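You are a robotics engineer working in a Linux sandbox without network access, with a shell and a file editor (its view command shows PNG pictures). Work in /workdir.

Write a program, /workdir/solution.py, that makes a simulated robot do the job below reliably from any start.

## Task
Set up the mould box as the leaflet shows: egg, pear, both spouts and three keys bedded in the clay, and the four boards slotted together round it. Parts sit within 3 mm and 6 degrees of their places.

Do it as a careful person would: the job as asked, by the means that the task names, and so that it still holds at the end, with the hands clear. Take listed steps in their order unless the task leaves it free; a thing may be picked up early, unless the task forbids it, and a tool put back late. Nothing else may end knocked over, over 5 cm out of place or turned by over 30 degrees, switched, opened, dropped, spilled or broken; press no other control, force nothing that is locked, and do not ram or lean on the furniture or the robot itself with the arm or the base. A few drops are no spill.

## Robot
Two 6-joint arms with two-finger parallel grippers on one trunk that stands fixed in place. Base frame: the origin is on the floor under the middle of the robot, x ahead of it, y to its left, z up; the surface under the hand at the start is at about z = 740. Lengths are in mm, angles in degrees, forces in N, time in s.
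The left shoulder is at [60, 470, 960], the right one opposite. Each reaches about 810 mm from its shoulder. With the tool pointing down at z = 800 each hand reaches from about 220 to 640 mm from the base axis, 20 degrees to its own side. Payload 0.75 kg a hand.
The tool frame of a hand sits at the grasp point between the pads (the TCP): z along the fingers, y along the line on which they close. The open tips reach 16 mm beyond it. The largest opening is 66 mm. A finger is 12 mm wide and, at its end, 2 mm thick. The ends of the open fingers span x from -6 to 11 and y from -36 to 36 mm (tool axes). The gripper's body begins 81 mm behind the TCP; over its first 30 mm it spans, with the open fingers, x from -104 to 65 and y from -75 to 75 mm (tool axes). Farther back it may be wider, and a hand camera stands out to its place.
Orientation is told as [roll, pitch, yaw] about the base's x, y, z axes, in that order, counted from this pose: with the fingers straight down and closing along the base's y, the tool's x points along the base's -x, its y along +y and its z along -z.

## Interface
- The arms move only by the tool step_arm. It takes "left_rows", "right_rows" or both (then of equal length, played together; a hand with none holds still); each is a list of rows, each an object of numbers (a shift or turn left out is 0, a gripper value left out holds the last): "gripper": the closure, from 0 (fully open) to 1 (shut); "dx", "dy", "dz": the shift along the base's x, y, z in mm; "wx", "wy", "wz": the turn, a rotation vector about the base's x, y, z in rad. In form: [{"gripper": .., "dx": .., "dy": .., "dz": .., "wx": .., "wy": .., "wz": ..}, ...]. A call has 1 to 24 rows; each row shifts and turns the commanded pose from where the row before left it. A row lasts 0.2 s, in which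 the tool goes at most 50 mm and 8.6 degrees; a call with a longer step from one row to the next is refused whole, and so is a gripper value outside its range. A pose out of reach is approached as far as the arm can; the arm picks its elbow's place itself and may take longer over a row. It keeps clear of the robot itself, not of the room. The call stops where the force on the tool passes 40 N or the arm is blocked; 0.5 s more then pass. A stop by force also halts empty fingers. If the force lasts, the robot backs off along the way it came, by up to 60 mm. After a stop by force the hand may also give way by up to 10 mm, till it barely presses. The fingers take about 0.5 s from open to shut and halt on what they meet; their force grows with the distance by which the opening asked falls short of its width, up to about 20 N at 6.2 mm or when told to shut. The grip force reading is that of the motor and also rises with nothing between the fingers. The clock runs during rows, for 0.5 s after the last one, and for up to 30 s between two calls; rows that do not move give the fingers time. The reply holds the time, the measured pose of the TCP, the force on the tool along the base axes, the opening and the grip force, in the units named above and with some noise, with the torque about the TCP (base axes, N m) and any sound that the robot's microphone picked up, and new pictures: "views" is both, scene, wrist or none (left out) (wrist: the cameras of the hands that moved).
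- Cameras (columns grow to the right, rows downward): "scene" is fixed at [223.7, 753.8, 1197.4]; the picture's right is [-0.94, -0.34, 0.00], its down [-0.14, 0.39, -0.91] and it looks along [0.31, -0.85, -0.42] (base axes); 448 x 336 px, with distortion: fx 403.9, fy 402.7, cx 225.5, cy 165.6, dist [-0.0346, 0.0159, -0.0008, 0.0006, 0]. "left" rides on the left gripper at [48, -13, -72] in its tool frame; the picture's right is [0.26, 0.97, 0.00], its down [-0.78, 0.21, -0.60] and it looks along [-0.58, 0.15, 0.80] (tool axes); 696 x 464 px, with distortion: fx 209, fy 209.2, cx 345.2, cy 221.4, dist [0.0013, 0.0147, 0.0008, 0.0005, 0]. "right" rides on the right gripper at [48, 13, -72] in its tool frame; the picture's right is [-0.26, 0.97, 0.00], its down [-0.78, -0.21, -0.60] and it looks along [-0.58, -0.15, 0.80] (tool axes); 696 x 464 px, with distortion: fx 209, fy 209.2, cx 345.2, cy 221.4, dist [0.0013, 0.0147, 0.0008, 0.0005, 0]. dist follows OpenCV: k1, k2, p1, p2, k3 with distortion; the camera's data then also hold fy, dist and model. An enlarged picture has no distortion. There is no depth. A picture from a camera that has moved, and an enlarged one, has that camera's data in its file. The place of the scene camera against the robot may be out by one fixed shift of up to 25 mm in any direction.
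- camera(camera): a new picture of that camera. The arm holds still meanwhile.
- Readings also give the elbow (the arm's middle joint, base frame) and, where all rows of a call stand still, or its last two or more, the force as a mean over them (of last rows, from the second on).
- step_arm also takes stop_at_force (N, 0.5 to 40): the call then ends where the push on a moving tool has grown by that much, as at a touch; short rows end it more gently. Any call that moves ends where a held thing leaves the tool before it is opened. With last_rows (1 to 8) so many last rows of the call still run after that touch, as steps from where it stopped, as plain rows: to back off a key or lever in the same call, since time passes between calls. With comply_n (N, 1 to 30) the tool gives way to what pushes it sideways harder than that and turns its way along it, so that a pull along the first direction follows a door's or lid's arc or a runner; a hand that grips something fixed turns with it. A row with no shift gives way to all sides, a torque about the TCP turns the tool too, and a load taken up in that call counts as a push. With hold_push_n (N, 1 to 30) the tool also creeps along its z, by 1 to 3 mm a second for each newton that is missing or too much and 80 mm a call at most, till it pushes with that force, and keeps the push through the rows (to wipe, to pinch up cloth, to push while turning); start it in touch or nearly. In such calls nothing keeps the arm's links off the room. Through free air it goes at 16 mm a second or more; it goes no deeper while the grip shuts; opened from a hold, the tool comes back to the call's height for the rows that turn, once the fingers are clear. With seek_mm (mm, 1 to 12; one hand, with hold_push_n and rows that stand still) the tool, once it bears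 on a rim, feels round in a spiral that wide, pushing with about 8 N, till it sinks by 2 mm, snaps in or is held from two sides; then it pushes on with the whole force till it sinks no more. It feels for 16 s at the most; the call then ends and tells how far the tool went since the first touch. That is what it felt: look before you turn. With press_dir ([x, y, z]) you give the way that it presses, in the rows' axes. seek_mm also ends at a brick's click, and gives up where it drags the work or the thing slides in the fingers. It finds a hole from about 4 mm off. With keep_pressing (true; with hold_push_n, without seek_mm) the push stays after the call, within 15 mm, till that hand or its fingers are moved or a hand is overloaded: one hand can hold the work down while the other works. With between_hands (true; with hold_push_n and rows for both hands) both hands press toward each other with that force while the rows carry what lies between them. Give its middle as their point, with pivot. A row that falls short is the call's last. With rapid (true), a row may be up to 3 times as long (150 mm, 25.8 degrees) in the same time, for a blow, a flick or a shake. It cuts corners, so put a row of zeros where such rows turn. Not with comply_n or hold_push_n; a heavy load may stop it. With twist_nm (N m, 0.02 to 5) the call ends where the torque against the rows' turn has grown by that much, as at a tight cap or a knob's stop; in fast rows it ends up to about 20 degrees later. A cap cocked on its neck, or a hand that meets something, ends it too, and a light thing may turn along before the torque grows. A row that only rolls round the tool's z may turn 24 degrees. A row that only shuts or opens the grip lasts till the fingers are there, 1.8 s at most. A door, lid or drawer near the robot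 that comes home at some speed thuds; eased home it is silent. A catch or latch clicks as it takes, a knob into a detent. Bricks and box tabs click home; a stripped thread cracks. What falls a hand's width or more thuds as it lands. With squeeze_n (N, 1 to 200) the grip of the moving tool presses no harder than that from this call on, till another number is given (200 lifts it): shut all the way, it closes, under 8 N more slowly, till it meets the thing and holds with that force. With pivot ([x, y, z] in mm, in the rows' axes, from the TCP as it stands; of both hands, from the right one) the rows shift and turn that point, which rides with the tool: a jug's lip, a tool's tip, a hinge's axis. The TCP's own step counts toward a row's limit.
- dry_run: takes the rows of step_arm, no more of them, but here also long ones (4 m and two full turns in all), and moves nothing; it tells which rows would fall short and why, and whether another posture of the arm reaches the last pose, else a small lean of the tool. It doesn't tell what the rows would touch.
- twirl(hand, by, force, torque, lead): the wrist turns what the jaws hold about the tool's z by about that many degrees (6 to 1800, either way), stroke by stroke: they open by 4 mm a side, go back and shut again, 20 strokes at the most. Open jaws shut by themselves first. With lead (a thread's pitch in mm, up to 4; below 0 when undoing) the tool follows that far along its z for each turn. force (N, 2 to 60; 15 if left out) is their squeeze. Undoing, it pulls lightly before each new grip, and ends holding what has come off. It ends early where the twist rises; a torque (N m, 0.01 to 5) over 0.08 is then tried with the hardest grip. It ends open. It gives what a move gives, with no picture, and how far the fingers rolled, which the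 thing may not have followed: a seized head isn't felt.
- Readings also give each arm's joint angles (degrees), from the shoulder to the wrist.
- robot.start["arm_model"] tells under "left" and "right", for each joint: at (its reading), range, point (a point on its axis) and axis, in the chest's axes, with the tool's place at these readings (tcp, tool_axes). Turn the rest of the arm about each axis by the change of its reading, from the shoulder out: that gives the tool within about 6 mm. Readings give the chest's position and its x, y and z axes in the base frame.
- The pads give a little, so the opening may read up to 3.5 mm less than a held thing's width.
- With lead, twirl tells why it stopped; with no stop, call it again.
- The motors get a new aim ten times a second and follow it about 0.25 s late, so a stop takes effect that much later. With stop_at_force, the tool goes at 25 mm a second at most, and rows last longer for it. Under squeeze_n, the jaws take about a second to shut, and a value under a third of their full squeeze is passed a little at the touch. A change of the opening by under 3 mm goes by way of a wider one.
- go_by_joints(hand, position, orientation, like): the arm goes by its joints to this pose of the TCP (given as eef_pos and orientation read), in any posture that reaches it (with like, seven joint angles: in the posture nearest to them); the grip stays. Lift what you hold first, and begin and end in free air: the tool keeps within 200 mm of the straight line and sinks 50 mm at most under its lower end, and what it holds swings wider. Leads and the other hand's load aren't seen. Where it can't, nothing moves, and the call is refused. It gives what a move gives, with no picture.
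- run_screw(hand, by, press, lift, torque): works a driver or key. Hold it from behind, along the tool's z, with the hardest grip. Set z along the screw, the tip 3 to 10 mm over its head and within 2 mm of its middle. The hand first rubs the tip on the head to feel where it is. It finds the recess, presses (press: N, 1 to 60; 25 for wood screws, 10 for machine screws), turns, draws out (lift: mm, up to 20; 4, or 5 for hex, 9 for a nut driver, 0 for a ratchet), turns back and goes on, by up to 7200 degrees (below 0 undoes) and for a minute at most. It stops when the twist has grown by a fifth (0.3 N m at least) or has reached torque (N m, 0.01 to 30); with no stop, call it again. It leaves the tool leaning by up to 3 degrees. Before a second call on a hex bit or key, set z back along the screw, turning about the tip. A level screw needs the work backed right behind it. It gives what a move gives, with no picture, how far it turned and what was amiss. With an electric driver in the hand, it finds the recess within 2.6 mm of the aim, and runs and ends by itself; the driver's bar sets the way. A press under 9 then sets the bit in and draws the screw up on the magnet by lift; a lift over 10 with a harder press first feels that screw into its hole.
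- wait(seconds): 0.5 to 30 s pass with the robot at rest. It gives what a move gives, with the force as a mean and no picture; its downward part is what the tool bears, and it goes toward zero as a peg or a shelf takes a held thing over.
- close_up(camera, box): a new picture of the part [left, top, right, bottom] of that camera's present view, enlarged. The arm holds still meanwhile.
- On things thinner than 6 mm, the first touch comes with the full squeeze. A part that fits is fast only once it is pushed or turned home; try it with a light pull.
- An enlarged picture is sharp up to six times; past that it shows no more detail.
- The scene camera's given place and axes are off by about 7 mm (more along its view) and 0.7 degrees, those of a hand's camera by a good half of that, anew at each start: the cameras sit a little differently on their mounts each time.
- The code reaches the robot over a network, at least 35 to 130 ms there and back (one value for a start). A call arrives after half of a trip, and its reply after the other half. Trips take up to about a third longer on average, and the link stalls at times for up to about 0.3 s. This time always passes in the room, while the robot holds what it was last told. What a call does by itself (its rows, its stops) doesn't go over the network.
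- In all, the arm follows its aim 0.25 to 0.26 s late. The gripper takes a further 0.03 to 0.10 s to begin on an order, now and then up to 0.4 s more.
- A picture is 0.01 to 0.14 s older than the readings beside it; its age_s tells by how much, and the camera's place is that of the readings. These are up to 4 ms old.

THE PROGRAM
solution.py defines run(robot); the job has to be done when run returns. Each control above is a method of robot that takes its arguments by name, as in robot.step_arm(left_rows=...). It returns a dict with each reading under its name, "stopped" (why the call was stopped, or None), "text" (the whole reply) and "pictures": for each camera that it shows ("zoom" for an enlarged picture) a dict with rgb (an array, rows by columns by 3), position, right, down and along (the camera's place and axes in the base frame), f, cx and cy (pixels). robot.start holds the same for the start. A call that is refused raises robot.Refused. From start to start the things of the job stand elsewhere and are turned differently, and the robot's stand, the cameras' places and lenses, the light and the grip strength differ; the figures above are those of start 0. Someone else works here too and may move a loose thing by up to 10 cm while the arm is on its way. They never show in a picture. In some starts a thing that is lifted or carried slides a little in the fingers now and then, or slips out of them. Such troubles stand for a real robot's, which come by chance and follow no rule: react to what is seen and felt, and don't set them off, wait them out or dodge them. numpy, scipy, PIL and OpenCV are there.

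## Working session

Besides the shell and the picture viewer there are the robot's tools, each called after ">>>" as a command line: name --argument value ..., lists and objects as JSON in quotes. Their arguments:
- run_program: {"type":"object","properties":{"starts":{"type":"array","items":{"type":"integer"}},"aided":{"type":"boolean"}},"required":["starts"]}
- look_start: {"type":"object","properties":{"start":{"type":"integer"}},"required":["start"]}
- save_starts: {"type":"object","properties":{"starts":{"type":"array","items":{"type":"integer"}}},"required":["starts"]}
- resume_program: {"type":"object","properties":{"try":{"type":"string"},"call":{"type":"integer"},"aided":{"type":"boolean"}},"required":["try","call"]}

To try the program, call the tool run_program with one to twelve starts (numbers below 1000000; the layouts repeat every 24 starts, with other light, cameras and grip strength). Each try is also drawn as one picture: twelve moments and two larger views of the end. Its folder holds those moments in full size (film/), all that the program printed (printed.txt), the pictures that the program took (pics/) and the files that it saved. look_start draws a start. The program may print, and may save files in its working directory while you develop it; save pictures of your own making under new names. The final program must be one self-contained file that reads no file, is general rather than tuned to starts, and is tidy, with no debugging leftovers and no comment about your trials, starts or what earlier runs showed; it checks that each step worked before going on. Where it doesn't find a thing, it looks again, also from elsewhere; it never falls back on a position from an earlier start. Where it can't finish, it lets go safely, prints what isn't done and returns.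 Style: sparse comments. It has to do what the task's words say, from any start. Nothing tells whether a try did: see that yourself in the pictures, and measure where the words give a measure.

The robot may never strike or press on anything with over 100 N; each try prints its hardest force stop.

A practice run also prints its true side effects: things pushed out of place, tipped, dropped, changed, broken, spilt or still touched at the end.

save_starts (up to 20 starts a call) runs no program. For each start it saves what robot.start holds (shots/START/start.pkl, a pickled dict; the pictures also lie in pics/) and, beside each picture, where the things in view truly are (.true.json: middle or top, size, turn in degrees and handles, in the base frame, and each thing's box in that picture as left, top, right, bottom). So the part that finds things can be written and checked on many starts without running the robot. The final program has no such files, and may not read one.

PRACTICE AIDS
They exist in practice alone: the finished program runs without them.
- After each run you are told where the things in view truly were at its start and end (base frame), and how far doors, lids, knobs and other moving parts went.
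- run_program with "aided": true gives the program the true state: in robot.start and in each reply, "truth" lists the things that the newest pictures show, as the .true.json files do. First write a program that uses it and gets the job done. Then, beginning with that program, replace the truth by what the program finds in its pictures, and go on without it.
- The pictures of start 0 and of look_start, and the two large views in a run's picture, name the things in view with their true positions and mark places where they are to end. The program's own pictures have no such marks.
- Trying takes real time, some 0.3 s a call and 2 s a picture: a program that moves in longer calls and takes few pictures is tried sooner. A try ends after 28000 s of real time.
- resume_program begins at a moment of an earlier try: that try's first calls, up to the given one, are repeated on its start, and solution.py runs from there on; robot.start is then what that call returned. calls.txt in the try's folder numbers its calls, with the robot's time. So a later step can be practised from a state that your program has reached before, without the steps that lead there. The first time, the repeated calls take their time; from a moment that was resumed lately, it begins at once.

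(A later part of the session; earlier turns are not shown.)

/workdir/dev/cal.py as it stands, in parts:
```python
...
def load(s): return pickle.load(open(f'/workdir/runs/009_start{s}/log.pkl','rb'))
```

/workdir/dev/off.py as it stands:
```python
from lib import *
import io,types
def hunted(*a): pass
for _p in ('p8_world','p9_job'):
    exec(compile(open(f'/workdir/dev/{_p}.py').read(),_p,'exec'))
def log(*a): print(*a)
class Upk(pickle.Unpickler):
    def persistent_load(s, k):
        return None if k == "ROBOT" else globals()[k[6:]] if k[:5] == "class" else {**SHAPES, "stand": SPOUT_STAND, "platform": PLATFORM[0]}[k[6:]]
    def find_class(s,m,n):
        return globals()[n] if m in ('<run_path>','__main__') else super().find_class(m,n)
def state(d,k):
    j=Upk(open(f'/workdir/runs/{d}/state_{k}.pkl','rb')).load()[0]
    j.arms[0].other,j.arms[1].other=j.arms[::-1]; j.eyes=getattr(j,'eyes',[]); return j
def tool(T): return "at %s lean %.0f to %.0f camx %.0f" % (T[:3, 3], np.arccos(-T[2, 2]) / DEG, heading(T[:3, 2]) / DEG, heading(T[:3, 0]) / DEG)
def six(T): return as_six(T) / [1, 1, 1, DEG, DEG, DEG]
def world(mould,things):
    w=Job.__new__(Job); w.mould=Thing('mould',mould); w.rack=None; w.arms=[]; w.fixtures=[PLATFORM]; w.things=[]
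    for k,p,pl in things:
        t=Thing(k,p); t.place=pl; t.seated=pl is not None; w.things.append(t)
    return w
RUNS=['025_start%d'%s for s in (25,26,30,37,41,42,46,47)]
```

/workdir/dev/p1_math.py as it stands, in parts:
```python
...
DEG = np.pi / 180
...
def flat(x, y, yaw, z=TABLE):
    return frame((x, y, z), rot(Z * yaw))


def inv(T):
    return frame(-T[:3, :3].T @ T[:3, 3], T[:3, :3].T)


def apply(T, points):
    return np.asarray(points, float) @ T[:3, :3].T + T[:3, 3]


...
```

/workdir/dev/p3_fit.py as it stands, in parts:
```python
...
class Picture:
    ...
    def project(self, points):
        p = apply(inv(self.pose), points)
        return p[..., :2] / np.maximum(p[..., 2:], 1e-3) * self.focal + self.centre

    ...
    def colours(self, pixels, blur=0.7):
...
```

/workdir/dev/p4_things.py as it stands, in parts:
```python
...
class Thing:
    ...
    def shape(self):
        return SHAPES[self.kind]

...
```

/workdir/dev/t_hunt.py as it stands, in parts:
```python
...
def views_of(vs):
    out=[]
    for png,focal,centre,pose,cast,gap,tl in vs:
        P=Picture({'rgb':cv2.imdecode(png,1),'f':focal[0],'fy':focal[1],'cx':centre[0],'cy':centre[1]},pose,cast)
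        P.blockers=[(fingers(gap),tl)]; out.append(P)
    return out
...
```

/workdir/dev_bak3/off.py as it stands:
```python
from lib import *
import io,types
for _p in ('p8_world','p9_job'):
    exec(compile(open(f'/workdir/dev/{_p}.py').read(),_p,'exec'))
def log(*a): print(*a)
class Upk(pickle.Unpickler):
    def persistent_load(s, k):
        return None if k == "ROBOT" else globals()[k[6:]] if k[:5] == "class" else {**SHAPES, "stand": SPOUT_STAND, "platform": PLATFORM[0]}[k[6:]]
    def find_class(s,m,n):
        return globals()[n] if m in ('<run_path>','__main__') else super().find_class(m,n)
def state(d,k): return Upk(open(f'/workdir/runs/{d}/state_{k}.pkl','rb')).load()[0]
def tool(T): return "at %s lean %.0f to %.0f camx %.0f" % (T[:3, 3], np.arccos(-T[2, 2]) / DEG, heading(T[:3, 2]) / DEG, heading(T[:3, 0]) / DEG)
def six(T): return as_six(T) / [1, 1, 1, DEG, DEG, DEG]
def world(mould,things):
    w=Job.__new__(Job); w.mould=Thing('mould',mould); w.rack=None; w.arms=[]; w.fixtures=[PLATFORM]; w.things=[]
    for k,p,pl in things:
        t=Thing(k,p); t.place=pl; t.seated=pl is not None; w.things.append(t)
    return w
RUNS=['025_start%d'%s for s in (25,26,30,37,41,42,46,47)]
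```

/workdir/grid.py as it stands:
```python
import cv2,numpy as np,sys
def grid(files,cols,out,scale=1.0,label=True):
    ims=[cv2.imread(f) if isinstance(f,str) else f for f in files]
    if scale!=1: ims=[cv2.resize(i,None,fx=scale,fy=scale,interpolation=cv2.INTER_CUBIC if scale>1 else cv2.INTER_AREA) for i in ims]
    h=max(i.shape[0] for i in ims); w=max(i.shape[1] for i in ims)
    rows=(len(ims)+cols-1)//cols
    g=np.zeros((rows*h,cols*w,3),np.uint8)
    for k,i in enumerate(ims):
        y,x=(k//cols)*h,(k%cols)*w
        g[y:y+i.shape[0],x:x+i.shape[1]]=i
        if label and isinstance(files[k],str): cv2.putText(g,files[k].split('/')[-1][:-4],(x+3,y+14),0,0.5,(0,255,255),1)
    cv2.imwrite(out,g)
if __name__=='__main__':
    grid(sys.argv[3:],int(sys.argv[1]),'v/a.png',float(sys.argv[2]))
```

```bash
cd /workdir; ./L 030_start46 "plan|TROUBLE|hunt|INJECT|hook|slid|mould now|deliv|set |draw|part" 50 420 330
```

```text
 50 95 part key 0.56 87.51 [338.6 -31.6 753.5] -51.88 89.93
 52 101 part key 1.00 47.62 [ 447.3 -464. 753. ] 148.95 89.97
 63 127 part key 0.36 41.85 [540.1 28.9 767.6] -91.38 1.06
 79 176 draw mould 0 0.00 0 48.33
 79 176 draw mould 38 0.00 8 24.40
 79 176 draw mould 38 -20.00 6 24.24
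 79 176 draw mould 38 20.00 10 24.24
 79 176 draw mould 80 0.00 13 24.24
 79 176 draw mould 80 -20.00 11 20.96
 79 176 draw mould 80 20.00 15 20.96
 79 176 draw mould 120 0.00 16 20.96
 79 176 draw mould 120 -20.00 14 17.13
 79 176 draw mould 120 20.00 18 17.13
 79 176 hook right [1. 0. 0.] 0.37 at [479.4 -38. 784.5] lean 17 to 61 camx 86 [ 60.7 17.1 44.5 116.6 -114.6 9.2]
 84 194 slide right at [479.4 -38.2 786.2] lean 18 to 62 camx 86 to [367.7 15.6 786.2] gap 32.00
 89 202 slid ([11.1, -3.4, -3.5], [7.4, 4.9, -0.2]) ([17. , -9.4, 0.3], [10.4, 3.8, 0.2]) ([23.8, -13.5, 3.3], [15.8, 4.4, 0.8]) ([26.7, -16.8, 5.2], [15.6, 1.9, 3.5]) ([29.5, -20.3, 5.8], [15.9, -0.3, 3.7]) gap 34.60
 89 202 TROUBLE something is in the way
100 220 part key 0.76 93.47 [336.6 -31.3 754.7] 71.31 89.49
103 227 part key 0.82 75.60 [337.4 -31.5 752.8] -129.17 89.81
103 227 draw mould 0 0.00 0 48.30
103 227 draw mould 38 0.00 8 24.53
103 227 draw mould 38 -20.00 6 24.49
103 227 draw mould 38 20.00 10 24.49
103 227 draw mould 80 0.00 17 24.49
103 227 draw mould 80 -20.00 11 20.68
103 227 draw mould 80 20.00 15 20.68
103 227 draw mould 120 0.00 20 20.68
103 227 draw mould 120 -20.00 18 20.68
103 227 draw mould 120 20.00 22 20.68
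103 227 hook right [1. 0. 0.] 0.37 at [479.5 -37.5 784.5] lean 17 to 61 camx 87 [ 60.7 17.1 44.5 116.6 -114.6 9.2]
108 241 slide right at [456.4 -31.7 786.6] lean 18 to 61 camx 84 to [380.6 4.5 786.6] gap 31.70
113 249 slid ([11.9, -2.9, -3.1], [5.7, 2.9, 0.6]) ([18.4, -9.3, 0.3], [10.4, 3.2, 0.7]) ([25.9, -13.6, 3.2], [14.2, 2.9, 0.9]) ([29.3, -17.4, 4.7], [15. , 1.1, 3.1]) ([30.8, -20. , 5.7], [14.1, -1.3, 5.2]) gap 34.60
113 249 TROUBLE something is in the way
115 252 draw mould 0 0.00 0 18.55
115 252 draw mould 38 0.00 8 18.55
115 252 draw mould 38 -20.00 10 18.55
115 252 draw mould 38 20.00 10 18.55
115 252 draw mould 80 0.00 17 18.55
115 252 draw mould 80 -20.00 19 18.55
115 252 draw mould 80 20.00 19 18.55
115 252 draw mould 120 0.00 20 18.55
115 252 draw mould 120 -20.00 22 18.55
115 252 draw mould 120 20.00 22 18.55
115 252 mould now [517.9 -21.9 740. 0. 0. 172.8]
115 252 === plan 0 egg right cost 10.89 37 at [ 689.4 -275.4 770.8] lean 31 to 8 camx 73
118 262 part egg 0.92 157.73 [ 694.7 -277.5 759.9] 69.29 10.05
124 272 delivery station 14 of 37 raised 0.00 at [ 343.3 -211.3 769.5] lean 20 to 120 camx 119
125 277 INJECT drop egg at [ 341.7 -208. 782.7] from mould 19 19
128 280 TROUBLE injected
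134 287 hunt first egg
137 291 hunt egg 2 0.97 319.45 [ 337.9 -202.4 761.1] y [0.41, 0.4, -0.82] z [-0.44, 0.87, 0.2] truth [[337.0, -202.0, 759.0], 144)]
137 291 === plan 0 egg right cost 4.47 1 at [ 332.6 -191.8 771.1] lean 23 to -64 camx -63
140 303 part egg 0.89 161.00 [ 336.9 -200.1 761.4] 118.74 11.30
146 314 delivery station 0 of 1 raised 8.07 at [545.1 -41.4 793.2] lean 35 to 80 camx 85
166 343 set 0 egg True 1.00 off [-0.6 1.1 2.1] turn 0.69 2
166 343 === plan 1 pear right cost 2.41 1 at [ 540.9 -380.6 773.1] lean 6 to -124 camx 93
168 348 part pear 1.00 171.64 [ 539.6 -367.8 757.1] -87.29 17.76
174 358 delivery station 0 of 1 raised 7.71 at [458. -31.9 795.2] lean 15 to 73 camx 81
175 360 INJECT drop pear at [ 545.6 -305. 793.3] from mould 4 18
178 363 TROUBLE injected
184 369 hunt first pear
187 373 hunt pear 2 0.95 285.22 [ 557.1 -219.2 756.3] y [-0.49, -0.14, 0.86] z [0.25, 0.92, 0.29] truth [[557.0, -217.0, 757.0], 143)]
187 373 === plan 1 pear right cost 2.40 1 at [ 560. -205.8 770.9] lean 5 to 24 camx -106
190 386 part pear 0.97 169.47 [ 557.3 -217.5 757.4] 74.70 18.75
198 400 delivery station 0 of 1 raised 8.11 at [458. -31.6 794.9] lean 13 to 73 camx 81
214 424 set 1 pear True 0.96 off [-0. 0.3 1.4] turn 3.95 2
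214 424 === plan 2 spout right cost 2.89 1 at [ 419.6 -384.6 788.1] lean 6 to -147 camx 170
216 429 part spout 1.00 115.39 [ 414.1 -383.3 774.2] -10.70 0.08
222 440 delivery station 0 of 1 raised 6.27 at [512.3 -69.3 797.4] lean 9 to 42 camx 82
223 444 INJECT drop spout at [516.2 -89.9 812.1] from mould 15 17
226 447 TROUBLE injected
232 453 hunt first spout
235 458 hunt spout 2 0.96 235.50 [ 514.1 -255.5 749.3] y [-0.78, -0.42, -0.47] z [0.41, -0.9, 0.12] truth [[434.0, -276.0, 774.0], 0), [514.0, -254.0, 750.0], 133)]
235 458 === plan 2 spout right cost 2.52 1 at [ 519.5 -261.1 762.5] lean 18 to 152 camx 110
237 467 part spout 0.89 117.38 [ 514.7 -254.4 749.7] -66.33 13.28
243 478 delivery station 0 of 1 raised 4.74 at [512.4 -73.6 797.5] lean 22 to 76 camx 82
262 498 set 2 spout False 0.99 off [-0.3 12.5 -1.7] turn 6.29 2
267 508 slide right at [ 504.8 -111.5 804.4] lean 15 to 60 camx 76 to [508.6 -87.5 803.6] gap 0.00
271 513 slid ([-0.4, -0.3, 0.8], [-5.1, -3.9, 1.4]) ([0.2, -0.6, 0.6], [-5.8, -4.4, 1.5]) ([0.9, -1.6, -0.4], [-5.9, -4.6, 0.3]) ([2.9, -1.1, 0.1], [0.2, -1.8, 1.4]) gap 0.00
277 517 set 2 spout True 0.99 off [-0.1 -0.6 0.4] turn 1.05 2
277 517 === plan 3 spout right cost 2.14 1 at [ 440.7 -276.7 787.4] lean 8 to -160 camx 169
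280 523 part spout 1.00 109.37 [ 434.9 -275.7 774.8] -10.99 0.28
286 533 delivery station 0 of 1 raised 5.85 at [453.6 -59.8 796.9] lean 7 to 65 camx 82
287 535 INJECT drop spout at [ 442.2 -249.7 807.3] from mould 3 17
290 538 TROUBLE injected
296 544 hunt first spout
299 548 hunt spout 2 0.97 231.44 [ 519.1 -263.3 756.7] y [0.69, 0.72, 0.0] z [0.01, -0.01, -1.0] truth [[519.0, -264.0, 753.0], 90), [513.0, -64.0, 786.0], 114)]
299 548 === plan 3 spout right cost 90.30 37 at [ 524.8 -268.1 768.4] lean 19 to 140 camx 140
301 557 part spout 0.24 116.94 [ 518. -264.2 749.5] -173.45 14.47
307 567 TROUBLE the spout can't be put down as it is held
333 620 part spout 0.40 121.28 [332.5 28. 749.9] -149.00 14.62
334 620 part spout 0.39 120.22 [332.3 27.4 749.7] -148.02 13.87
337 632 part spout 0.22 112.63 [320.4 30.6 774.1] -158.88 0.70
342 640 part spout 0.89 121.71 [512.6 -66.4 792.5] -100.95 9.82
356 672 part spout 0.50 118.47 [509.8 -65.6 794.9] -106.75 12.29
358 675 part spout 0.74 87.35 [512.3 -65.5 795.4] -102.60 11.20
369 703 TROUBLE a spout was not found
378 726 part spout 0.33 118.34 [330.3 22.9 749.9] -112.61 13.33
379 726 part spout 0.31 117.62 [330.2 22.7 750. ] -113.03 13.21
382 737 part spout 0.24 116.59 [319.4 29.9 774. ] 2.10 -0.04
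387 745 part spout 0.91 120.91 [512.7 -66.3 792.3] -100.89 9.65
397 761 part spout 0.56 102.77 [512.1 -66.4 794.7] -104.83 11.87
404 786 part spout 0.71 90.15 [510.7 -64.7 794.9] -106.15 13.62
406 791 part spout 0.79 117.12 [514.9 -65.5 794.4] -98.76 7.03
417 818 TROUBLE a spout was not found
```

```bash
cd /workdir; ./L 030_start3 "plan|TROUBLE|hunt|INJECT|deliv|set |part|refit|held" 345 600 200 | cut -c1-230; ./L 030_start30 "hook|slid|mould now|TROUBLE" 0 130 420; ./L 030_start30 "plan|TROUBLE|hunt|INJECT|deliv|set |held" 400 545 200; ./L 030_start46 "." 299 333 200
```

```text
356 677 set 3 spout True 0.94 off [ 0.1 0.4 -0.2] turn 1.05 2
356 677 === plan 4 key right cost 2.83 1 at [ 420.8 -426.7 765.7] lean 34 to -173 camx -172
360 686 part key 0.99 82.59 [ 411.4 -427.4 755.4] -172.59 89.57
360 686 refit support 0.99 82.59
360 686 refit key [ 411.4 -427.4 755.4]
366 696 held key 1 0.86 52.86 gap 17.40 at [ 2. 0.1 13.6] axis [0.572, -0.005, -0.82] shift [-0.8 0.1 0.1 -0. -0.1 -0.2] one [ 0.1 -0.1 -0.1] 4.21
366 696 delivery station 0 of 1 raised 2.30 at [527.7 13.9 800.1] lean 35 to 29 camx 29
368 705 INJECT drop key at [546.2 -22.1 838.8] from mould 31 37
371 710 TROUBLE injected
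375 713 hunt first key
378 716 hunt key 2 0.92 212.75 [ 561.6 -146.7 751.6] y [0.55, -0.23, 0.8] z [-0.4, -0.91, 0.02] truth [[660.0, -344.0, 753.0], 0), [562.0, -146.0, 749.0], 90), [295.0, -254.0, 753.0], 0)]
378 716 === plan 4 key right cost 2.84 1 at [ 656.4 -352.5 765.3] lean 34 to 60 camx 60
382 737 part key 0.96 83.09 [ 660.1 -344.5 755.4] 69.16 89.51
382 737 refit support 0.96 83.09
382 737 refit key [ 660.1 -344.5 755.4]
388 747 held key 1 0.94 53.06 gap 17.40 at [ 2.7 0.2 14.2] axis [0.573, -0.0, -0.819] shift [ 0.5 0.2 -0.2 -0. 0. -0. ] one [ 0. -0. 0.1] 0.59
388 747 delivery station 0 of 1 raised 2.87 at [530.2 9.8 800.1] lean 35 to 57 camx 57
392 752 held key 2 0.96 54.06 gap 17.40 at [ 2.6 0.3 14.1] axis [0.573, -0.0, -0.82] shift [-0.1 0.1 -0.1 -0. 0. 0. ] one [ 0. -0. 0.1] 0.53
399 762 held key 2 0.97 52.20 gap 17.40 at [ 2.5 0.1 14.2] axis [0.573, 0.001, -0.819] shift [-0.2 -0. 0.1 0. 0. 0.1] one [ 0. -0.1 0.1] 1.14
407 769 set 4 key True 1.00 off [ 0.8 -0.3 1.6] turn 1.30 2
407 769 === plan 5 key right cost 0.29 1 at [ 299.3 -257.9 765.9] lean 10 to 140 camx 140
409 774 part key 0.94 73.03 [ 295.5 -253.9 753.1] -13.94 89.91
409 774 refit support 0.94 73.03
409 774 refit key [ 295.5 -253.9 753.1]
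415 784 held key 1 0.82 74.97 gap 17.60 at [ 2.1 -0.1 11.8] axis [0.152, -0.106, -0.983] shift [-1.1 -0. 0.7 -4.9 1.1 -5.1] one [0.5 0.2 0.5] 3.37
415 784 delivery station 0 of 1 raised 2.29 at [440.2 -26.8 801.3] lean 11 to 27 camx -8
416 788 INJECT drop key at [ 375.5 -161.6 800.3] from mould 15 35
419 792 TROUBLE injected
425 798 hunt first key
428 801 hunt key 2 0.92 213.07 [402.7 -96.8 750.7] y [-0.44, 0.13, -0.89] z [-0.47, -0.88, 0.11] truth [[536.0, 20.0, 790.0], 0), [562.0, -146.0, 749.0], 90), [403.0, -96.0, 750.0], 90)]
428 801 === plan 5 key right cost 6.42 1 at [ 560.2 -153.5 763.7] lean 40 to 74 camx -119
430 810 part key 0.68 90.47 [ 562.3 -145. 749.8] -113.90 2.37
430 810 TROUBLE the key is not where it was
436 819 hunt first key
439 823 hunt key 2 0.84 242.09 [ 561.9 -146.5 750.9] y [-0.54, 0.11, -0.84] z [-0.41, -0.9, 0.15] truth [[536.0, 20.0, 790.0], 0), [562.0, -146.0, 749.0], 90), [403.0, -96.0, 750.0], 90)]
439 823 === plan 5 key right cost 7.33 1 at [ 401.5 -102.7 763.4] lean 35 to 73 camx -125
442 836 part key 0.80 95.33 [401.9 -95.2 750.1] -118.87 3.15
442 836 refit support 0.85 91.15
442 836 refit key [402.8 -95.8 750.7]
448 847 held key 1 0.87 68.50 gap 17.50 at [4.4 0.6 9.7] axis [0.767, 0.004, -0.641] shift [ 3.2 0.5 -4. 0. -0.1 0.3] one [ 0. 0.1 -0. ] 2.05
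448 847 TROUBLE the key can't be put down as it is held
449 849 delivery station 31 of 39 raised 0.00 at [ 379.2 -230.8 759.8] lean 40 to 95 camx -93
452 853 held key 1 0.84 69.28 gap 17.40 at [ 2.7 0.3 12.4] axis [0.768, 0.011, -0.641] shift [-1.8 -0.3 2.7 0. -0. 0.5] one [ 0.2 1.3 -0.6] 6.29
461 869 === plan 5 key right cost 6.35 1 at [ 379. -234.8 761.6] lean 40 to 95 camx -93
463 871 part key 0.85 92.44 [ 376. -223.3 749.5] -86.26 1.64
463 871 refit support 0.87 90.71
463 871 refit key [ 376.2 -224.2 750. ]
469 882 held key 1 0.84 67.12 gap 17.40 at [ 2.1 0.1 11.6] axis [0.77, 0.003, -0.638] shift [ 0.3 0.2 -1.5 0. -0. 0.1] one [-0. -0.5 0. ] 1.67
469 882 delivery station 0 of 1 raised 2.27 at [434.3 -23.2 795.8] lean 50 to -15 camx -15
474 889 held key 2 0.89 116.07 gap 17.40 at [3.6 0.4 9.9] axis [0.775, -0.0, -0.632] shift [ 1.5 0.2 -1.7 -0. -0.4 -0.2] one [-0.6 -0.1 1.2] 2.36
481 898 held key 2 0.86 119.13 gap 17.40 at [ 3.7 0.4 10. ] axis [0.775, -0.007, -0.632] shift [ 1.6 0.3 -1.6 -0. -0.4 -0.7] one [-0.7 0. 1.3] 2.26
489 906 set 5 key True 0.88 off [ 0.3 -0.2 0.3] turn 1.14 2
489 906 === plan 6 key right cost 4.76 1 at [ 561. -151.7 763.9] lean 32 to 75 camx -119
492 915 part key 0.62 95.21 [ 562.1 -145.5 750.2] -113.83 2.61
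492 915 TROUBLE the key is not where it was
498 921 hunt first key
501 924 hunt key 2 0.79 208.19 [ 562.6 -145.9 749. ] y [-0.86, 0.43, 0.29] z [-0.41, -0.9, 0.12] truth [[536.0, 20.0, 790.0], 0), [562.0, -146.0, 749.0], 90), [445.0, -26.0, 790.0], 0)]
504 932 hunt key 2 0.89 211.87 [ 561.8 -146.4 751.3] y [-0.26, 0.01, -0.96] z [-0.44, -0.89, 0.11] truth [[536.0, 20.0, 790.0], 0), [562.0, -146.0, 749.0], 90), [445.0, -26.0, 790.0], 0)]
504 932 === plan 6 key right cost 9.08 40 at [ 560.1 -151.9 764.1] lean 34 to 69 camx -119
506 946 part key 0.63 95.31 [ 562.1 -145.5 750.1] -114.11 2.46
506 946 TROUBLE the key is not where it was
512 954 hunt first key
515 958 hunt key 2 0.83 211.96 [ 562. -146.5 750.3] y [-0.72, 0.4, 0.56] z [-0.4, -0.91, 0.13] truth [[536.0, 20.0, 790.0], 0), [562.0, -146.0, 749.0], 90), [445.0, -26.0, 790.0], 0)]
515 958 === plan 6 key right cost 10.25 40 at [ 558.2 -155.9 760.2] lean 32 to 70 camx 64
519 981 part key 0.89 104.86 [ 562.7 -146.8 751.2] -112.90 5.02
519 981 refit support 0.91 105.65
519 981 refit key [ 562.7 -147. 752. ]
523 989 TROUBLE the key is not in the hand
529 997 hunt first key
532 1001 hunt key 2 0.83 244.71 [ 523. -114.1 751.1] y [-0.51, 0.12, -0.85] z [-0.43, -0.89, 0.13] truth [[536.0, 20.0, 790.0], 0), [523.0, -114.0, 750.0], 90), [445.0, -26.0, 790.0], 0)]
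532 1001 === plan 6 key right cost 5.10 1 at [ 521.5 -119.4 764. ] lean 33 to 71 camx -119
534 1013 part key 0.82 91.54 [ 523.9 -114.6 750.6] -116.18 2.26
534 1013 refit support 0.85 93.53
534 1013 refit key [ 522.7 -114.5 751.1]
540 1023 held key 1 0.87 67.64 gap 17.40 at [ 4.8 0.6 11.8] axis [0.765, 0.002, -0.644] shift [ 2.2 0.6 -2.7 0. -0.1 0.2] one [-0.1 -0.1 0. ] 1.06
540 1023 delivery station 0 of 1 raised 4.00 at [442.4 78.2 794. ] lean 50 to 21 camx 21
541 1026 INJECT drop key at [499.8 -73.9 842.3] from mould 11 32
544 1030 TROUBLE injected
548 1032 hunt first key
551 1036 hunt key 2 0.89 146.97 [ 499.5 -129.9 753.8] y [-0.65, 0.01, -0.76] z [-0.13, -0.99, 0.1] truth [[536.0, 20.0, 790.0], 0), [499.0, -129.0, 750.0], 90), [445.0, -26.0, 790.0], 0)]
551 1036 === plan 6 key right cost 15.33 40 at [ 497.8 -126.1 766.8] lean 11 to -37 camx -97
553 1050 part key 0.88 80.69 [ 499. -127.9 750.1] -98.74 4.38
553 1050 refit support 0.89 73.38
553 1050 refit key [ 498.6 -128.4 751.9]
559 1060 held key 1 0.90 91.05 gap 17.50 at [ 4.1 0.5 11.1] axis [1.0, 0.002, 0.002] shift [ 1.6 0.4 -2.4 -0. -0.1 0.1] one [-0. -0. 0.1] 0.40
559 1060 delivery station 20 of 40 raised 0.00 at [ 381.3 -230.4 760.6] lean 0 to -143 camx 150
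562 1067 held key 1 0.88 91.10 gap 17.50 at [ 4.1 0.5 11.2] axis [1.0, -0.002, 0.003] shift [ 0. 0. 0.1 0. -0. -0.3] one [ 0. -0. -0.1] 0.23
568 1078 === plan 6 key right cost 5.14 1 at [ 371. -223.5 761. ] lean 45 to -30 camx 150
570 1082 part key 0.77 90.69 [ 385. -232.5 748.1] 162.02 1.21
570 1082 refit support 0.77 90.69
570 1082 refit key [ 385. -232.5 748.1]
570 1082 TROUBLE the key has moved
572 1085 === plan 6 key right cost 9.34 40 at [ 377.5 -230. 759.8] lean 44 to -18 camx 162
574 1092 part key 0.77 91.11 [ 383.9 -231. 748.5] 144.47 1.37
574 1092 refit support 0.77 91.11
574 1092 refit key [ 383.9 -231. 748.5]
574 1092 TROUBLE the key has moved
 54 99 hook left [1. 0. 0.] 0.89 at [508.8 31.6 785.7] lean 25 to -77 camx 84 [ 60.8 6.1 45.7 -115.1 118.1 31.9]
 62 122 slide left at [423.5 51.2 788.4] lean 25 to -77 camx 85 to [299.7 56.6 788.4] gap 32.00
 74 140 slid ([11.8, -1. , 0.4], [8. , -6.9, 1.6]) ([17.7, 1.5, 3.7], [12.8, -7.3, 0.5]) ([19.6, 3.8, 5.2], [14. , -6.5, 1.2]) ([17.3, 3.5, 5.6], [15.4, -5.4, 3. ]) ([12.5, 3.3, 4.1], [14.1, -3.7, 3.7]) ([12.6, 5. , 4.4], [15.6, -4.2, 4.5]) ([15.1, 5.7, 4.6], [16.7, -4.3, 4.7]) ([17.4, 7. , 4.1], [16.9, -3.3, 6.8]) ([16.9, 7.9, 3.9], [17.1, -3.8, 7.1]) ([17.7, 9.2, 3.3], [16. , -4.5, 7.3]) ([19.7, 9.7, 3.6], [16.9, -
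 79 146 mould now [387.8 73.5 740. 0. 0. 173. ]
 94 176 TROUBLE injected
400 736 held key 2 0.76 173.78 gap 17.60 at [ 1.4 0. 15.4] axis [-0.269, -0.044, -0.962] shift [-1.9 0.5 3.2 -1.8 5.9 2.2] one [-1.7 1.6 2.7] 5.83
407 746 held key 2 0.78 170.07 gap 17.60 at [ 1.5 -0.1 15.3] axis [-0.269, -0.046, -0.962] shift [ 0.1 -0.1 -0.1 -0.1 -0. 0.2] one [-1.8 2. 2.5] 5.75
415 756 set 5 key True 0.88 off [-0.3 -0.8 0.3] turn 2.99 2
415 756 === plan 6 key right cost 6.38 1 at [412.1 -94.2 763. ] lean 35 to 94 camx -79
424 777 held key 1 0.87 69.85 gap 17.20 at [ 5.2 0.4 10.2] axis [0.707, 0.002, -0.707] shift [ 1.9 0.4 -2.9 -0. -0.1 -0.2] one [-0. 0.2 -0.1] 3.27
424 777 TROUBLE the key can't be put down as it is held
425 779 delivery station 36 of 39 raised 0.00 at [333.3 -61.4 760.3] lean 45 to 150 camx -30
426 781 INJECT drop key at [355.1 -58.2 815.8] from mould 6 11
429 784 TROUBLE injected
435 792 hunt first key
438 795 hunt key 2 0.92 205.50 [381.4 -83.7 752.9] y [-0.72, -0.52, 0.47] z [-0.64, 0.75, -0.16] truth [[342.0, 120.0, 790.0], 0), [382.0, 25.0, 790.0], 0), [381.0, -86.0, 750.0], 90)]
438 795 === plan 6 key right cost 15.20 40 at [382.3 -84.7 766.4] lean 4 to -53 camx 130
441 813 TROUBLE the key has moved
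443 817 === plan 6 key left cost 8.95 1 at [374. -79.3 766.3] lean 44 to -24 camx 111
454 841 held key 1 0.73 68.25 gap 17.30 at [ 1.9 0.1 16.4] axis [0.703, 0.006, -0.711] shift [-1.9 0.1 -1. 0. 0. 0.2] one [ 0.2 -0.2 -0.1] 1.20
454 841 delivery station 0 of 1 raised 0.00 at [434.2 111. 800.3] lean 45 to -8 camx -8
459 850 held key 2 0.89 142.31 gap 17.30 at [ 3.4 -0.4 14.8] axis [0.805, 0.128, -0.579] shift [ 2. -0.2 -1.4 1.6 -9.9 7.8] one [-0.4 0.3 1.7] 0.66
464 855 held key 2 0.90 146.12 gap 17.30 at [ 3.7 -0.6 14.3] axis [0.805, 0.132, -0.578] shift [ 0.4 -0.1 -0.5 0. -0.1 0.3] one [-0.5 0.4 1.2] 0.35
471 864 held key 2 0.79 134.81 gap 17.30 at [ 3.6 -0.3 14.4] axis [0.857, 0.07, -0.51] shift [-0. 0.3 0. -0.5 -4.7 -4. ] one [-0.9 0.7 1.9] 2.20
477 872 held key 2 0.81 132.84 gap 17.30 at [ 3.2 -0.2 15. ] axis [0.86, 0.028, -0.509] shift [-0.3 0.1 0.5 -0.3 -0.1 -2.6] one [-1.3 0.8 2.4] 3.91
485 882 set 6 key True 0.86 off [-0.2 0.6 1.1] turn 1.65 2
491 891 set 2 spout False 0.94 off [-0.2 12.8 -1.5] turn 7.70 2
492 891 set 4 key True 0.97 off [0.2 0.4 0.5] turn 2.53 2
493 891 set 0 egg True 0.97 off [0. 0.6 0.5] turn 1.76 2
494 891 set 1 pear True 0.94 off [ 0.7 -0.2 1.1] turn 3.50 2
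495 891 set 3 spout False 0.97 off [ 0.9 6.3 -1.3] turn 0.27 2
496 891 set 5 key True 0.95 off [ 0.7 -0.4 0.1] turn 1.46 2
497 891 set 6 key True 0.99 off [ 0.3 0.1 -0.1] turn 2.53 2
516 925 set 2 spout True 0.97 off [-0. -1.2 0.2] turn 1.61 2
531 945 set 3 spout True 0.99 off [ 0. -1.1 0.4] turn 1.10 2
536 948 set 2 spout True 0.97 off [-0.5 -1.2 0.3] turn 1.71 2
537 948 set 4 key True 0.89 off [-0.3 0.3 0.6] turn 3.49 2
538 948 set 0 egg True 0.92 off [-0.3 0.5 1.2] turn 1.27 2
539 948 set 1 pear True 0.93 off [-0.3 -0.1 1. ] turn 2.61 2
540 948 set 3 spout True 0.98 off [-0.1 -1.4 0.4] turn 1.32 2
541 948 set 5 key True 0.85 off [-0.3 -0.4 0.2] turn 2.77 2
542 948 set 6 key True 0.81 off [-0.2 0.6 0.6] turn 3.63 2
299 548 hunt spout 2 0.97 231.44 [ 519.1 -263.3 756.7] y [0.69, 0.72, 0.0] z [0.01, -0.01, -1.0] truth [[519.0, -264.0, 753.0], 90), [513.0, -64.0, 786.0], 114)]
299 548 === plan 3 spout right cost 90.30 37 at [ 524.8 -268.1 768.4] lean 19 to 140 camx 140
301 557 part spout 0.24 116.94 [ 518. -264.2 749.5] -173.45 14.47
301 557 refit support 0.85 80.00
301 557 refit spout [ 519.9 -264.4 754.9]
303 561 arrive True [1. 0.2 0. ] way [ 1. 1. 1. 1. -1. -1.] trim [0.06, 0.02, -0.01, 0.02, 0.01, -0.07]
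307 567 held spout 1 1.00 97.40 gap 21.10 at [3.7 0.4 9. ] axis [-0.329, -0.009, 0.944] shift [ 1.2 0.4 -2.1 0.2 1.1 1. ] one [0. 0. 0.1] 0.11
307 567 TROUBLE the spout can't be put down as it is held
314 583 lower True miss None [ 2.8 -1.3 -0.2] [ 2.3 -0.2 0.1] [ 2.2 -0. -1.2] [ 1.8 -1.5 4.8] F [-1.7 -2.4 7. ]
333 620 part spout 0.40 121.28 [332.5 28. 749.9] -149.00 14.62
```

```bash
cd /workdir; cat dev/p5_plan.py
```

```text
# ------------------------------------------------------------------- planning

LONGEST = 598.0
# Where a thing is pinched: the place on its axis, its width there, and how far the tips reach past it.
PINCH = {"egg": (5.0, 40, 5.0), "pear": (12.0, 42, 5.0), "spout": (1.0, 22, 1.5), "key": (0.5, 19, 2.5),
         "long": (40.0, THICK, 20.0), "short": (40.0, THICK, 20.0)}
# How far a thing goes straight down into its place.
STROKE = {"egg": 20, "pear": 20, "spout": 15, "key": 20, "long": 45, "short": 85}
# The hand turned half round, with the pads where they were.
FLIP = frame(2 * PAD_X * X, rot(Z * np.pi))


def beyond(value, start, scale):
    return (np.maximum(value - start, 0) / scale)**2


def lifted(frames, height):
    frames = np.array(frames)
    frames[..., 2, 3] += height
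    return frames


def strain(hand, frames):
    """How awkward these tool frames are for the arm; infinite where it can't take them."""
    q, span = inverse(hand, frames)
    room = np.minimum(q - JOINT_LOW, JOINT_HIGH - q).min(-1)
    cost = (beyond(span, 550, 25) + beyond(-q[..., 4], -35 * DEG, 12 * DEG) + beyond(q[..., 4], 100 * DEG, 8 * DEG)
            + beyond(abs(q[..., 3]), 60 * DEG, 30 * DEG) + beyond(-room, -12 * DEG, 7 * DEG))
    return np.where((span < LONGEST) & (room > 0) & (q[..., 4] > 15 * DEG) & (abs(q[..., 3]) < 115 * DEG), cost, np.inf)


def clearance(frames, points, bodies, floor=TABLE):
    """For each frame, the least room between its points (with their margins) and the bodies."""
    room = np.zeros(len(frames))
    for i in range(0, len(frames), 200):
        part = frames[i:i + 200]
        placed = points[:, :3] @ part[:, :3, :3].transpose(0, 2, 1) + part[:, None, :3, 3]
        found = placed[..., 2] - floor
        for shape, pose in bodies:
            box = apply(pose, shape.tips)
            near = ((placed > box.min(0) - 35) & (placed < box.max(0) + 35)).all(-1)
            if near.any():
                found[near] = np.minimum(found[near], shape.distance(apply(inv(pose), placed[near])))
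        room[i:i + 200] = (found - points[:, 3]).min(1)
    return room


def pinch(point, depth, pitch):
    """The tool at a point of a thing, closing along its y and tipped by pitch from its -z."""
    return frame(point, rot(Y * pitch) @ hand_axes(0)) @ frame((-PAD_X, 0, depth - TIP))


def board_grasps(board):
    """By the upper edge; a fallen board also by its lower edge or an end, or by a tab if it lies flat."""
    leans = np.arange(-56, 57, 7)
    edges = ([((x, 0, 20), pitch, beyond(abs(x), 0, 22)) for x in range(-48, 49, 12) for pitch in leans]
             + [((x, 0, -20), 180 + pitch, 12) for x in (-30, 0, 30) for pitch in leans[::2]]
             + [((board.half - 20, 0, -18 * board.up), 90 + pitch, 12) for pitch in leans[::2]])
    tab = frame((board.half - TAB / 2, 0, 22 * board.up), ACROSS)
    return ([(pinch(point, 0, pitch * DEG), cost) for point, pitch, cost in edges]
            + [(tab @ pinch(0 * Z, 2, side * pitch * DEG), 12) for side in (-1, 1) for pitch in (30, 40, 46, 50, 54, 58, 62, 90, 120)])


@functools.cache
def grasps(kind):
    """The ways to hold a thing, as tool frames in its own, and what speaks against each."""
    if kind in BOARDS:
        ways = board_grasps(BOARDS[kind])
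    else:
        z, _, depth = PINCH[kind]
        ways = [(pinch(z * Z, depth, pitch * DEG), 0) for pitch in (range(0, 151, 5) if kind == "key" else range(20, 161, 7))]
    frames = np.array([T @ flip for T, _ in ways for flip in (np.eye(4), FLIP)])
    costs = np.repeat([cost for _, cost in ways], 2)
    free = clearance(frames, HOUSING_POINTS, [(SHAPES[kind], np.eye(4))], -999) > 0
    return frames[free], costs[free]


def by_tab(kind, grasp):
    return (kind in BOARDS) & (abs(grasp[..., 0, 1]) > 0.7)


def hooks(side):
    """Tool frames in the mould's with one open finger behind a batten or in a bed, the opening, and their costs."""
    tip, gap, rolls = ((0, 65.3 * side[1], 22), 46, (14, 17, 20)) if side[1] else ((43 * side[0], 10, 32), 32, (0, 7, 14))
    ways = list(itertools.product(rolls, range(-48, 49, 8), (np.eye(4), FLIP)))
    frames = np.array([frame(tip, np.c_[np.cross(side, Z), side, Z] @ rot(-X * roll * DEG)) @ pinch(gap / 2 * Y, 0, pitch * DEG) @ flip
                       for roll, pitch, flip in ways])
    room = clearance(frames, finger_points(gap), [(MOULD, np.eye(4))], 0) if side[1] else np.full(len(ways), 9.0)
    return frames, gap, beyond(-room, -2, 1.2) + [beyond(roll, 0, 20) for roll, _, _ in ways]


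@functools.cache
def turns(kind, step=8):
    """The turns that leave a thing as it was."""
    return np.array([frame(R=rot(Z * a * DEG)) for a in range(0, 360, 180 if kind in BOARDS else step)])


def nearest_turn(kind, pose, like):
    options = pose @ turns(kind, 1)
    return options[(options[:, :3, :3] * like[:3, :3]).sum((1, 2)).argmax()]


def offset(thing, place):
    """A thing's shift from its place, and its turn."""
    pose = nearest_turn(thing.kind, thing.pose, place)
    return pose[:3, 3] - place[:3, 3], norm(rotvec(pose[:3, :3] @ place[:3, :3].T))


def backed(T, distance):
    return T @ frame(-distance * Z)


def rate(hand, kind, frames, bodies, placing):
    """The cost of taking or leaving a thing with the tool at these frames, and how much higher the fingers must stay."""
    shape, frames = frames.shape[:-2], frames.reshape(-1, 4, 4)
    lean = np.arccos(np.clip(-frames[:, 2, 2], -1, 1))
    sight = np.arcsin(frames[:, 2, :3] @ unit(LENS - [PAD_X, 0, 10]))
    cost = beyond(lean, 0, 35 * DEG) + beyond(lean, 42 * DEG, 8 * DEG) + beyond(-sight, -50 * DEG, 18 * DEG if placing else 35 * DEG)
    cost[lean > 62 * DEG] = np.inf
    live = np.isfinite(cost)
    stroke = STROKE[kind] if placing else 30
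    cost[live] += np.maximum(strain(hand, frames[live]), strain(hand, lifted(frames[live], stroke)))
    live, width = np.isfinite(cost), PINCH[kind][1]
    room = clearance(frames[live], HOUSING_POINTS, bodies)
    cost[live] += np.where(room > -3, beyond(-room, -8, 6), np.inf)
    live, raised = np.flatnonzero(np.isfinite(cost)), np.zeros(len(cost))
    points = np.r_[finger_points(width), finger_points(width + (6 if placing else 14))]
    best = np.full(len(live), np.inf)
    for height in range(0, 1 if kind in BOARDS else 5 if kind == "key" else 15 if placing else 7, 2):
        shortfall = (height / (6 if placing else 2))**2
        still = np.flatnonzero(best > shortfall)
        room = clearance(lifted(frames[live[still]], height), points, bodies)
        here = shortfall + np.where(room > -1, beyond(-room, -2, 1.5) if placing else beyond(-room, -5, 2.5), np.inf)
        raised[live[still[here < best[still]]]] = np.clip(height - room, 0, height)[here < best[still]]
        best[still] = np.minimum(best[still], here)
    cost[live] += best
    return cost.reshape(shape), raised.reshape(shape)


def rate_grasps(hand, kind, pose, bodies, placing):
    """For each grasp of a thing at this pose, its least cost and the tool's frame for that."""
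    frames = pose @ turns(kind)[None] @ grasps(kind)[0][:, None]
    cost, raised = rate(hand, kind, frames, bodies, placing)
    return cost.min(1) + grasps(kind)[1] / 2, lifted(frames, raised)[np.arange(len(frames)), cost.argmin(1)]
```

```bash
cd /workdir; sed -n 314,334p runs/030_start46/calls.txt | tr '\n' ';'; ls runs/030_start46/pics | grep png | sed -n '/^3[12]/p' | head; ls runs/030_start46/pics | wc -l; python3 grid.py 4 0.45 runs/030_start3/o{430,492,506,519,570,574}_key.jpg runs/030_start3/o501_hunt[01].jpg runs/030_start25/o{255,320,326}_hunt[01].jpg runs/030_start25/o197_set[01]_1.jpg
```

```text
314 582.9 s step_arm;315 584.8 s step_arm;316 587.2 s step_arm;317 588.4 s step_arm;318 589.1 s step_arm;319 591.5 s step_arm;320 593.4 s step_arm;321 593.5 s camera;322 597.5 s step_arm;323 597.5 s camera;324 604.7 s step_arm;325 605.9 s step_arm;326 609.1 s step_arm;327 609.8 s go_by_joints;328 609.9 s camera;329 613.1 s step_arm;330 613.2 s camera;331 617.0 s step_arm;332 620.2 s step_arm;333 620.3 s close_up;334 621.0 s close_up;316_right.png
317_zoom.png
318_zoom.png
321_zoom.png
328_zoom.png
294
```

View /workdir/v/a.png

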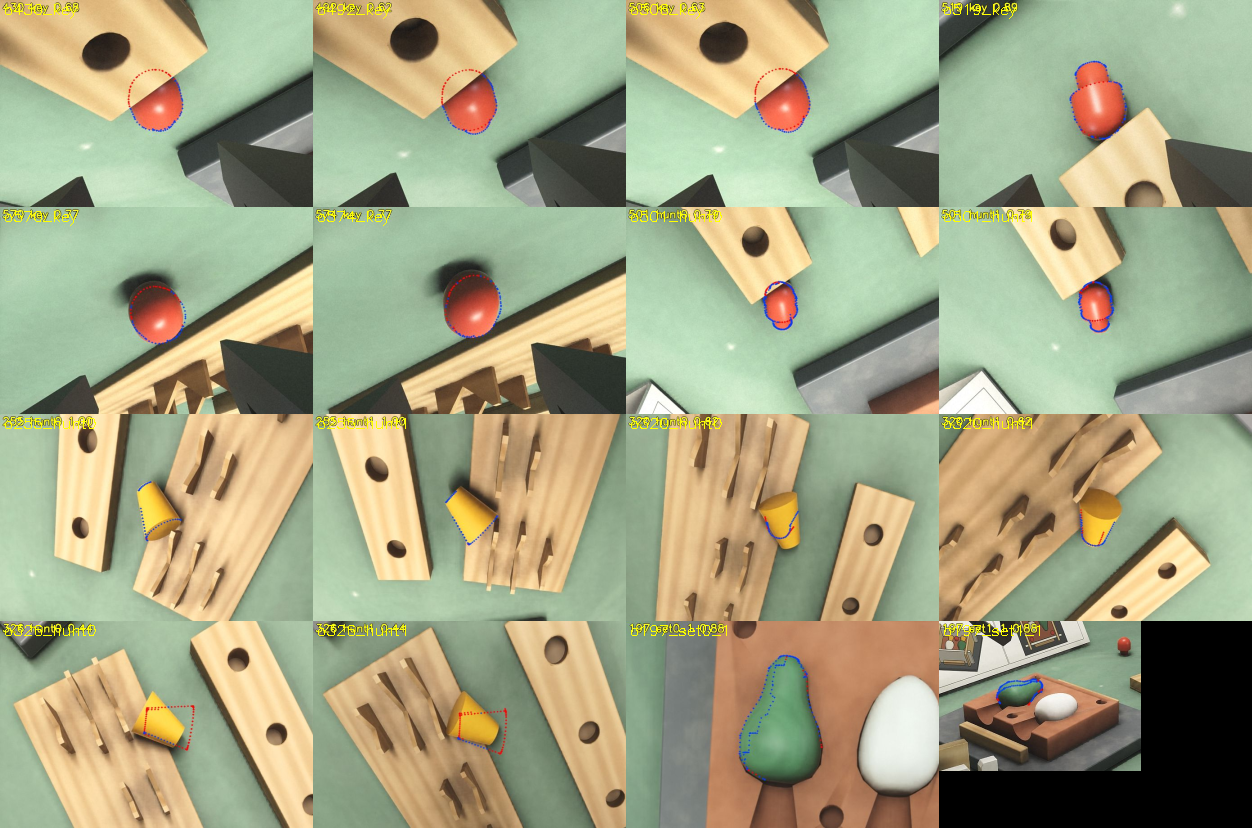

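```bash
cd /workdir; ls runs/030_start46/pics | grep png | tr '\n' ' ' | cut -c900-1500; cat > dev/t_rest.py <<'EOF'
from t_hunt import *
H=pickle.load(open('/workdir/runs/030_start25/hunts.pkl','rb'))
ims=[]
for kind,n,vs,mould,rack,things,truth,mt,wide in H:
    if n==255:
        for v in views_of(vs):
            R=flat(456-1.5,-262-0.5,-98*DEG)
            for lev in (6,):
                g=np.stack(np.meshgrid(np.arange(-130,130,.25),np.arange(60,-60,-.25)),-1)
                P=apply(R,np.dstack([g,np.full(g.shape[:2],lev)]))
                im=v.colours(v.project(P))[...,::-1].clip(0,255).astype('u1').copy()
                for x in range(-120,121,20): cv2.line(im,((x+130)*4,0),((x+130)*4,12),(255,0,0)); cv2.putText(im,str(x),((x+130)*4,24),0,.4,(255,0,0))
                ims.append(im)
H=pickle.load(open('/workdir/runs/029_start41/hunts.pkl','rb'))
ims=[]
for kind,n,vs,*_ in H:
    if n in (327,334):
        for v in views_of(vs)[-2:]:
            R=flat(497+6,-328+3,-90*DEG)
            g=np.stack(np.meshgrid(np.arange(-130,130,.4),np.arange(60,-60,-.4)),-1)
            P=apply(R,np.dstack([g,np.full(g.shape[:2],6)]))
            im=v.colours(v.project(P))[...,::-1].clip(0,255).astype('u1').copy()
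            for x in range(-120,121,20): cv2.line(im,(int((x+130)*2.5),0),(int((x+130)*2.5),12),(255,0,0)); cv2.putText(im,str(x),(int((x+130)*2.5),24),0,.4,(255,0,0))
            cv2.putText(im,str(apply(inv(R),v.eye).round()),(5,290),0,.5,(0,0,255))
            ims.append(im)
cv2.imwrite('/workdir/v/b.png',np.vstack([np.hstack(ims[:2]),np.hstack(ims[2:4])]))
EOF
cd dev; python3 t_rest.py
```

```text
_zoom.png 226_zoom.png 234_zoom.png 238_right.png 239_zoom.png 240_zoom.png 249_right.png 250_zoom.png 251_zoom.png 254_zoom.png 260_zoom.png 270_right.png 271_zoom.png 273_right.png 274_zoom.png 276_zoom.png 283_zoom.png 285_right.png 286_zoom.png 287_zoom.png 292_right.png 293_zoom.png 294_zoom.png 300_right.png 301_zoom.png 302_zoom.png 316_right.png 317_zoom.png 318_zoom.png 321_zoom.png 328_zoom.png 337_right.png 338_zoom.png 340_right.png 341_zoom.png 343_zoom.png 350_zoom.png 365_right.png 367_right.png 372_left.png 374_right.png 378_zoom.png 379_zoom.png 382_zoom.png 384_left.png 386_ri
```

```bash
cd /workdir; python3 grid.py 3 0.6 runs/030_start46/pics/{350_zoom,365_right,367_right}.png; python3 - <<'EOF'
import cv2,numpy as np
a=cv2.imread('/workdir/v/a.png'); b=cv2.imread('/workdir/v/b.png')
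w=max(a.shape[1],b.shape[1]); pad=lambda i:np.pad(i,((0,0),(0,w-i.shape[1]),(0,0)))
cv2.imwrite('/workdir/v/c.png',np.vstack([pad(a),pad(b)]))
EOF
```

```text
(no output)
```

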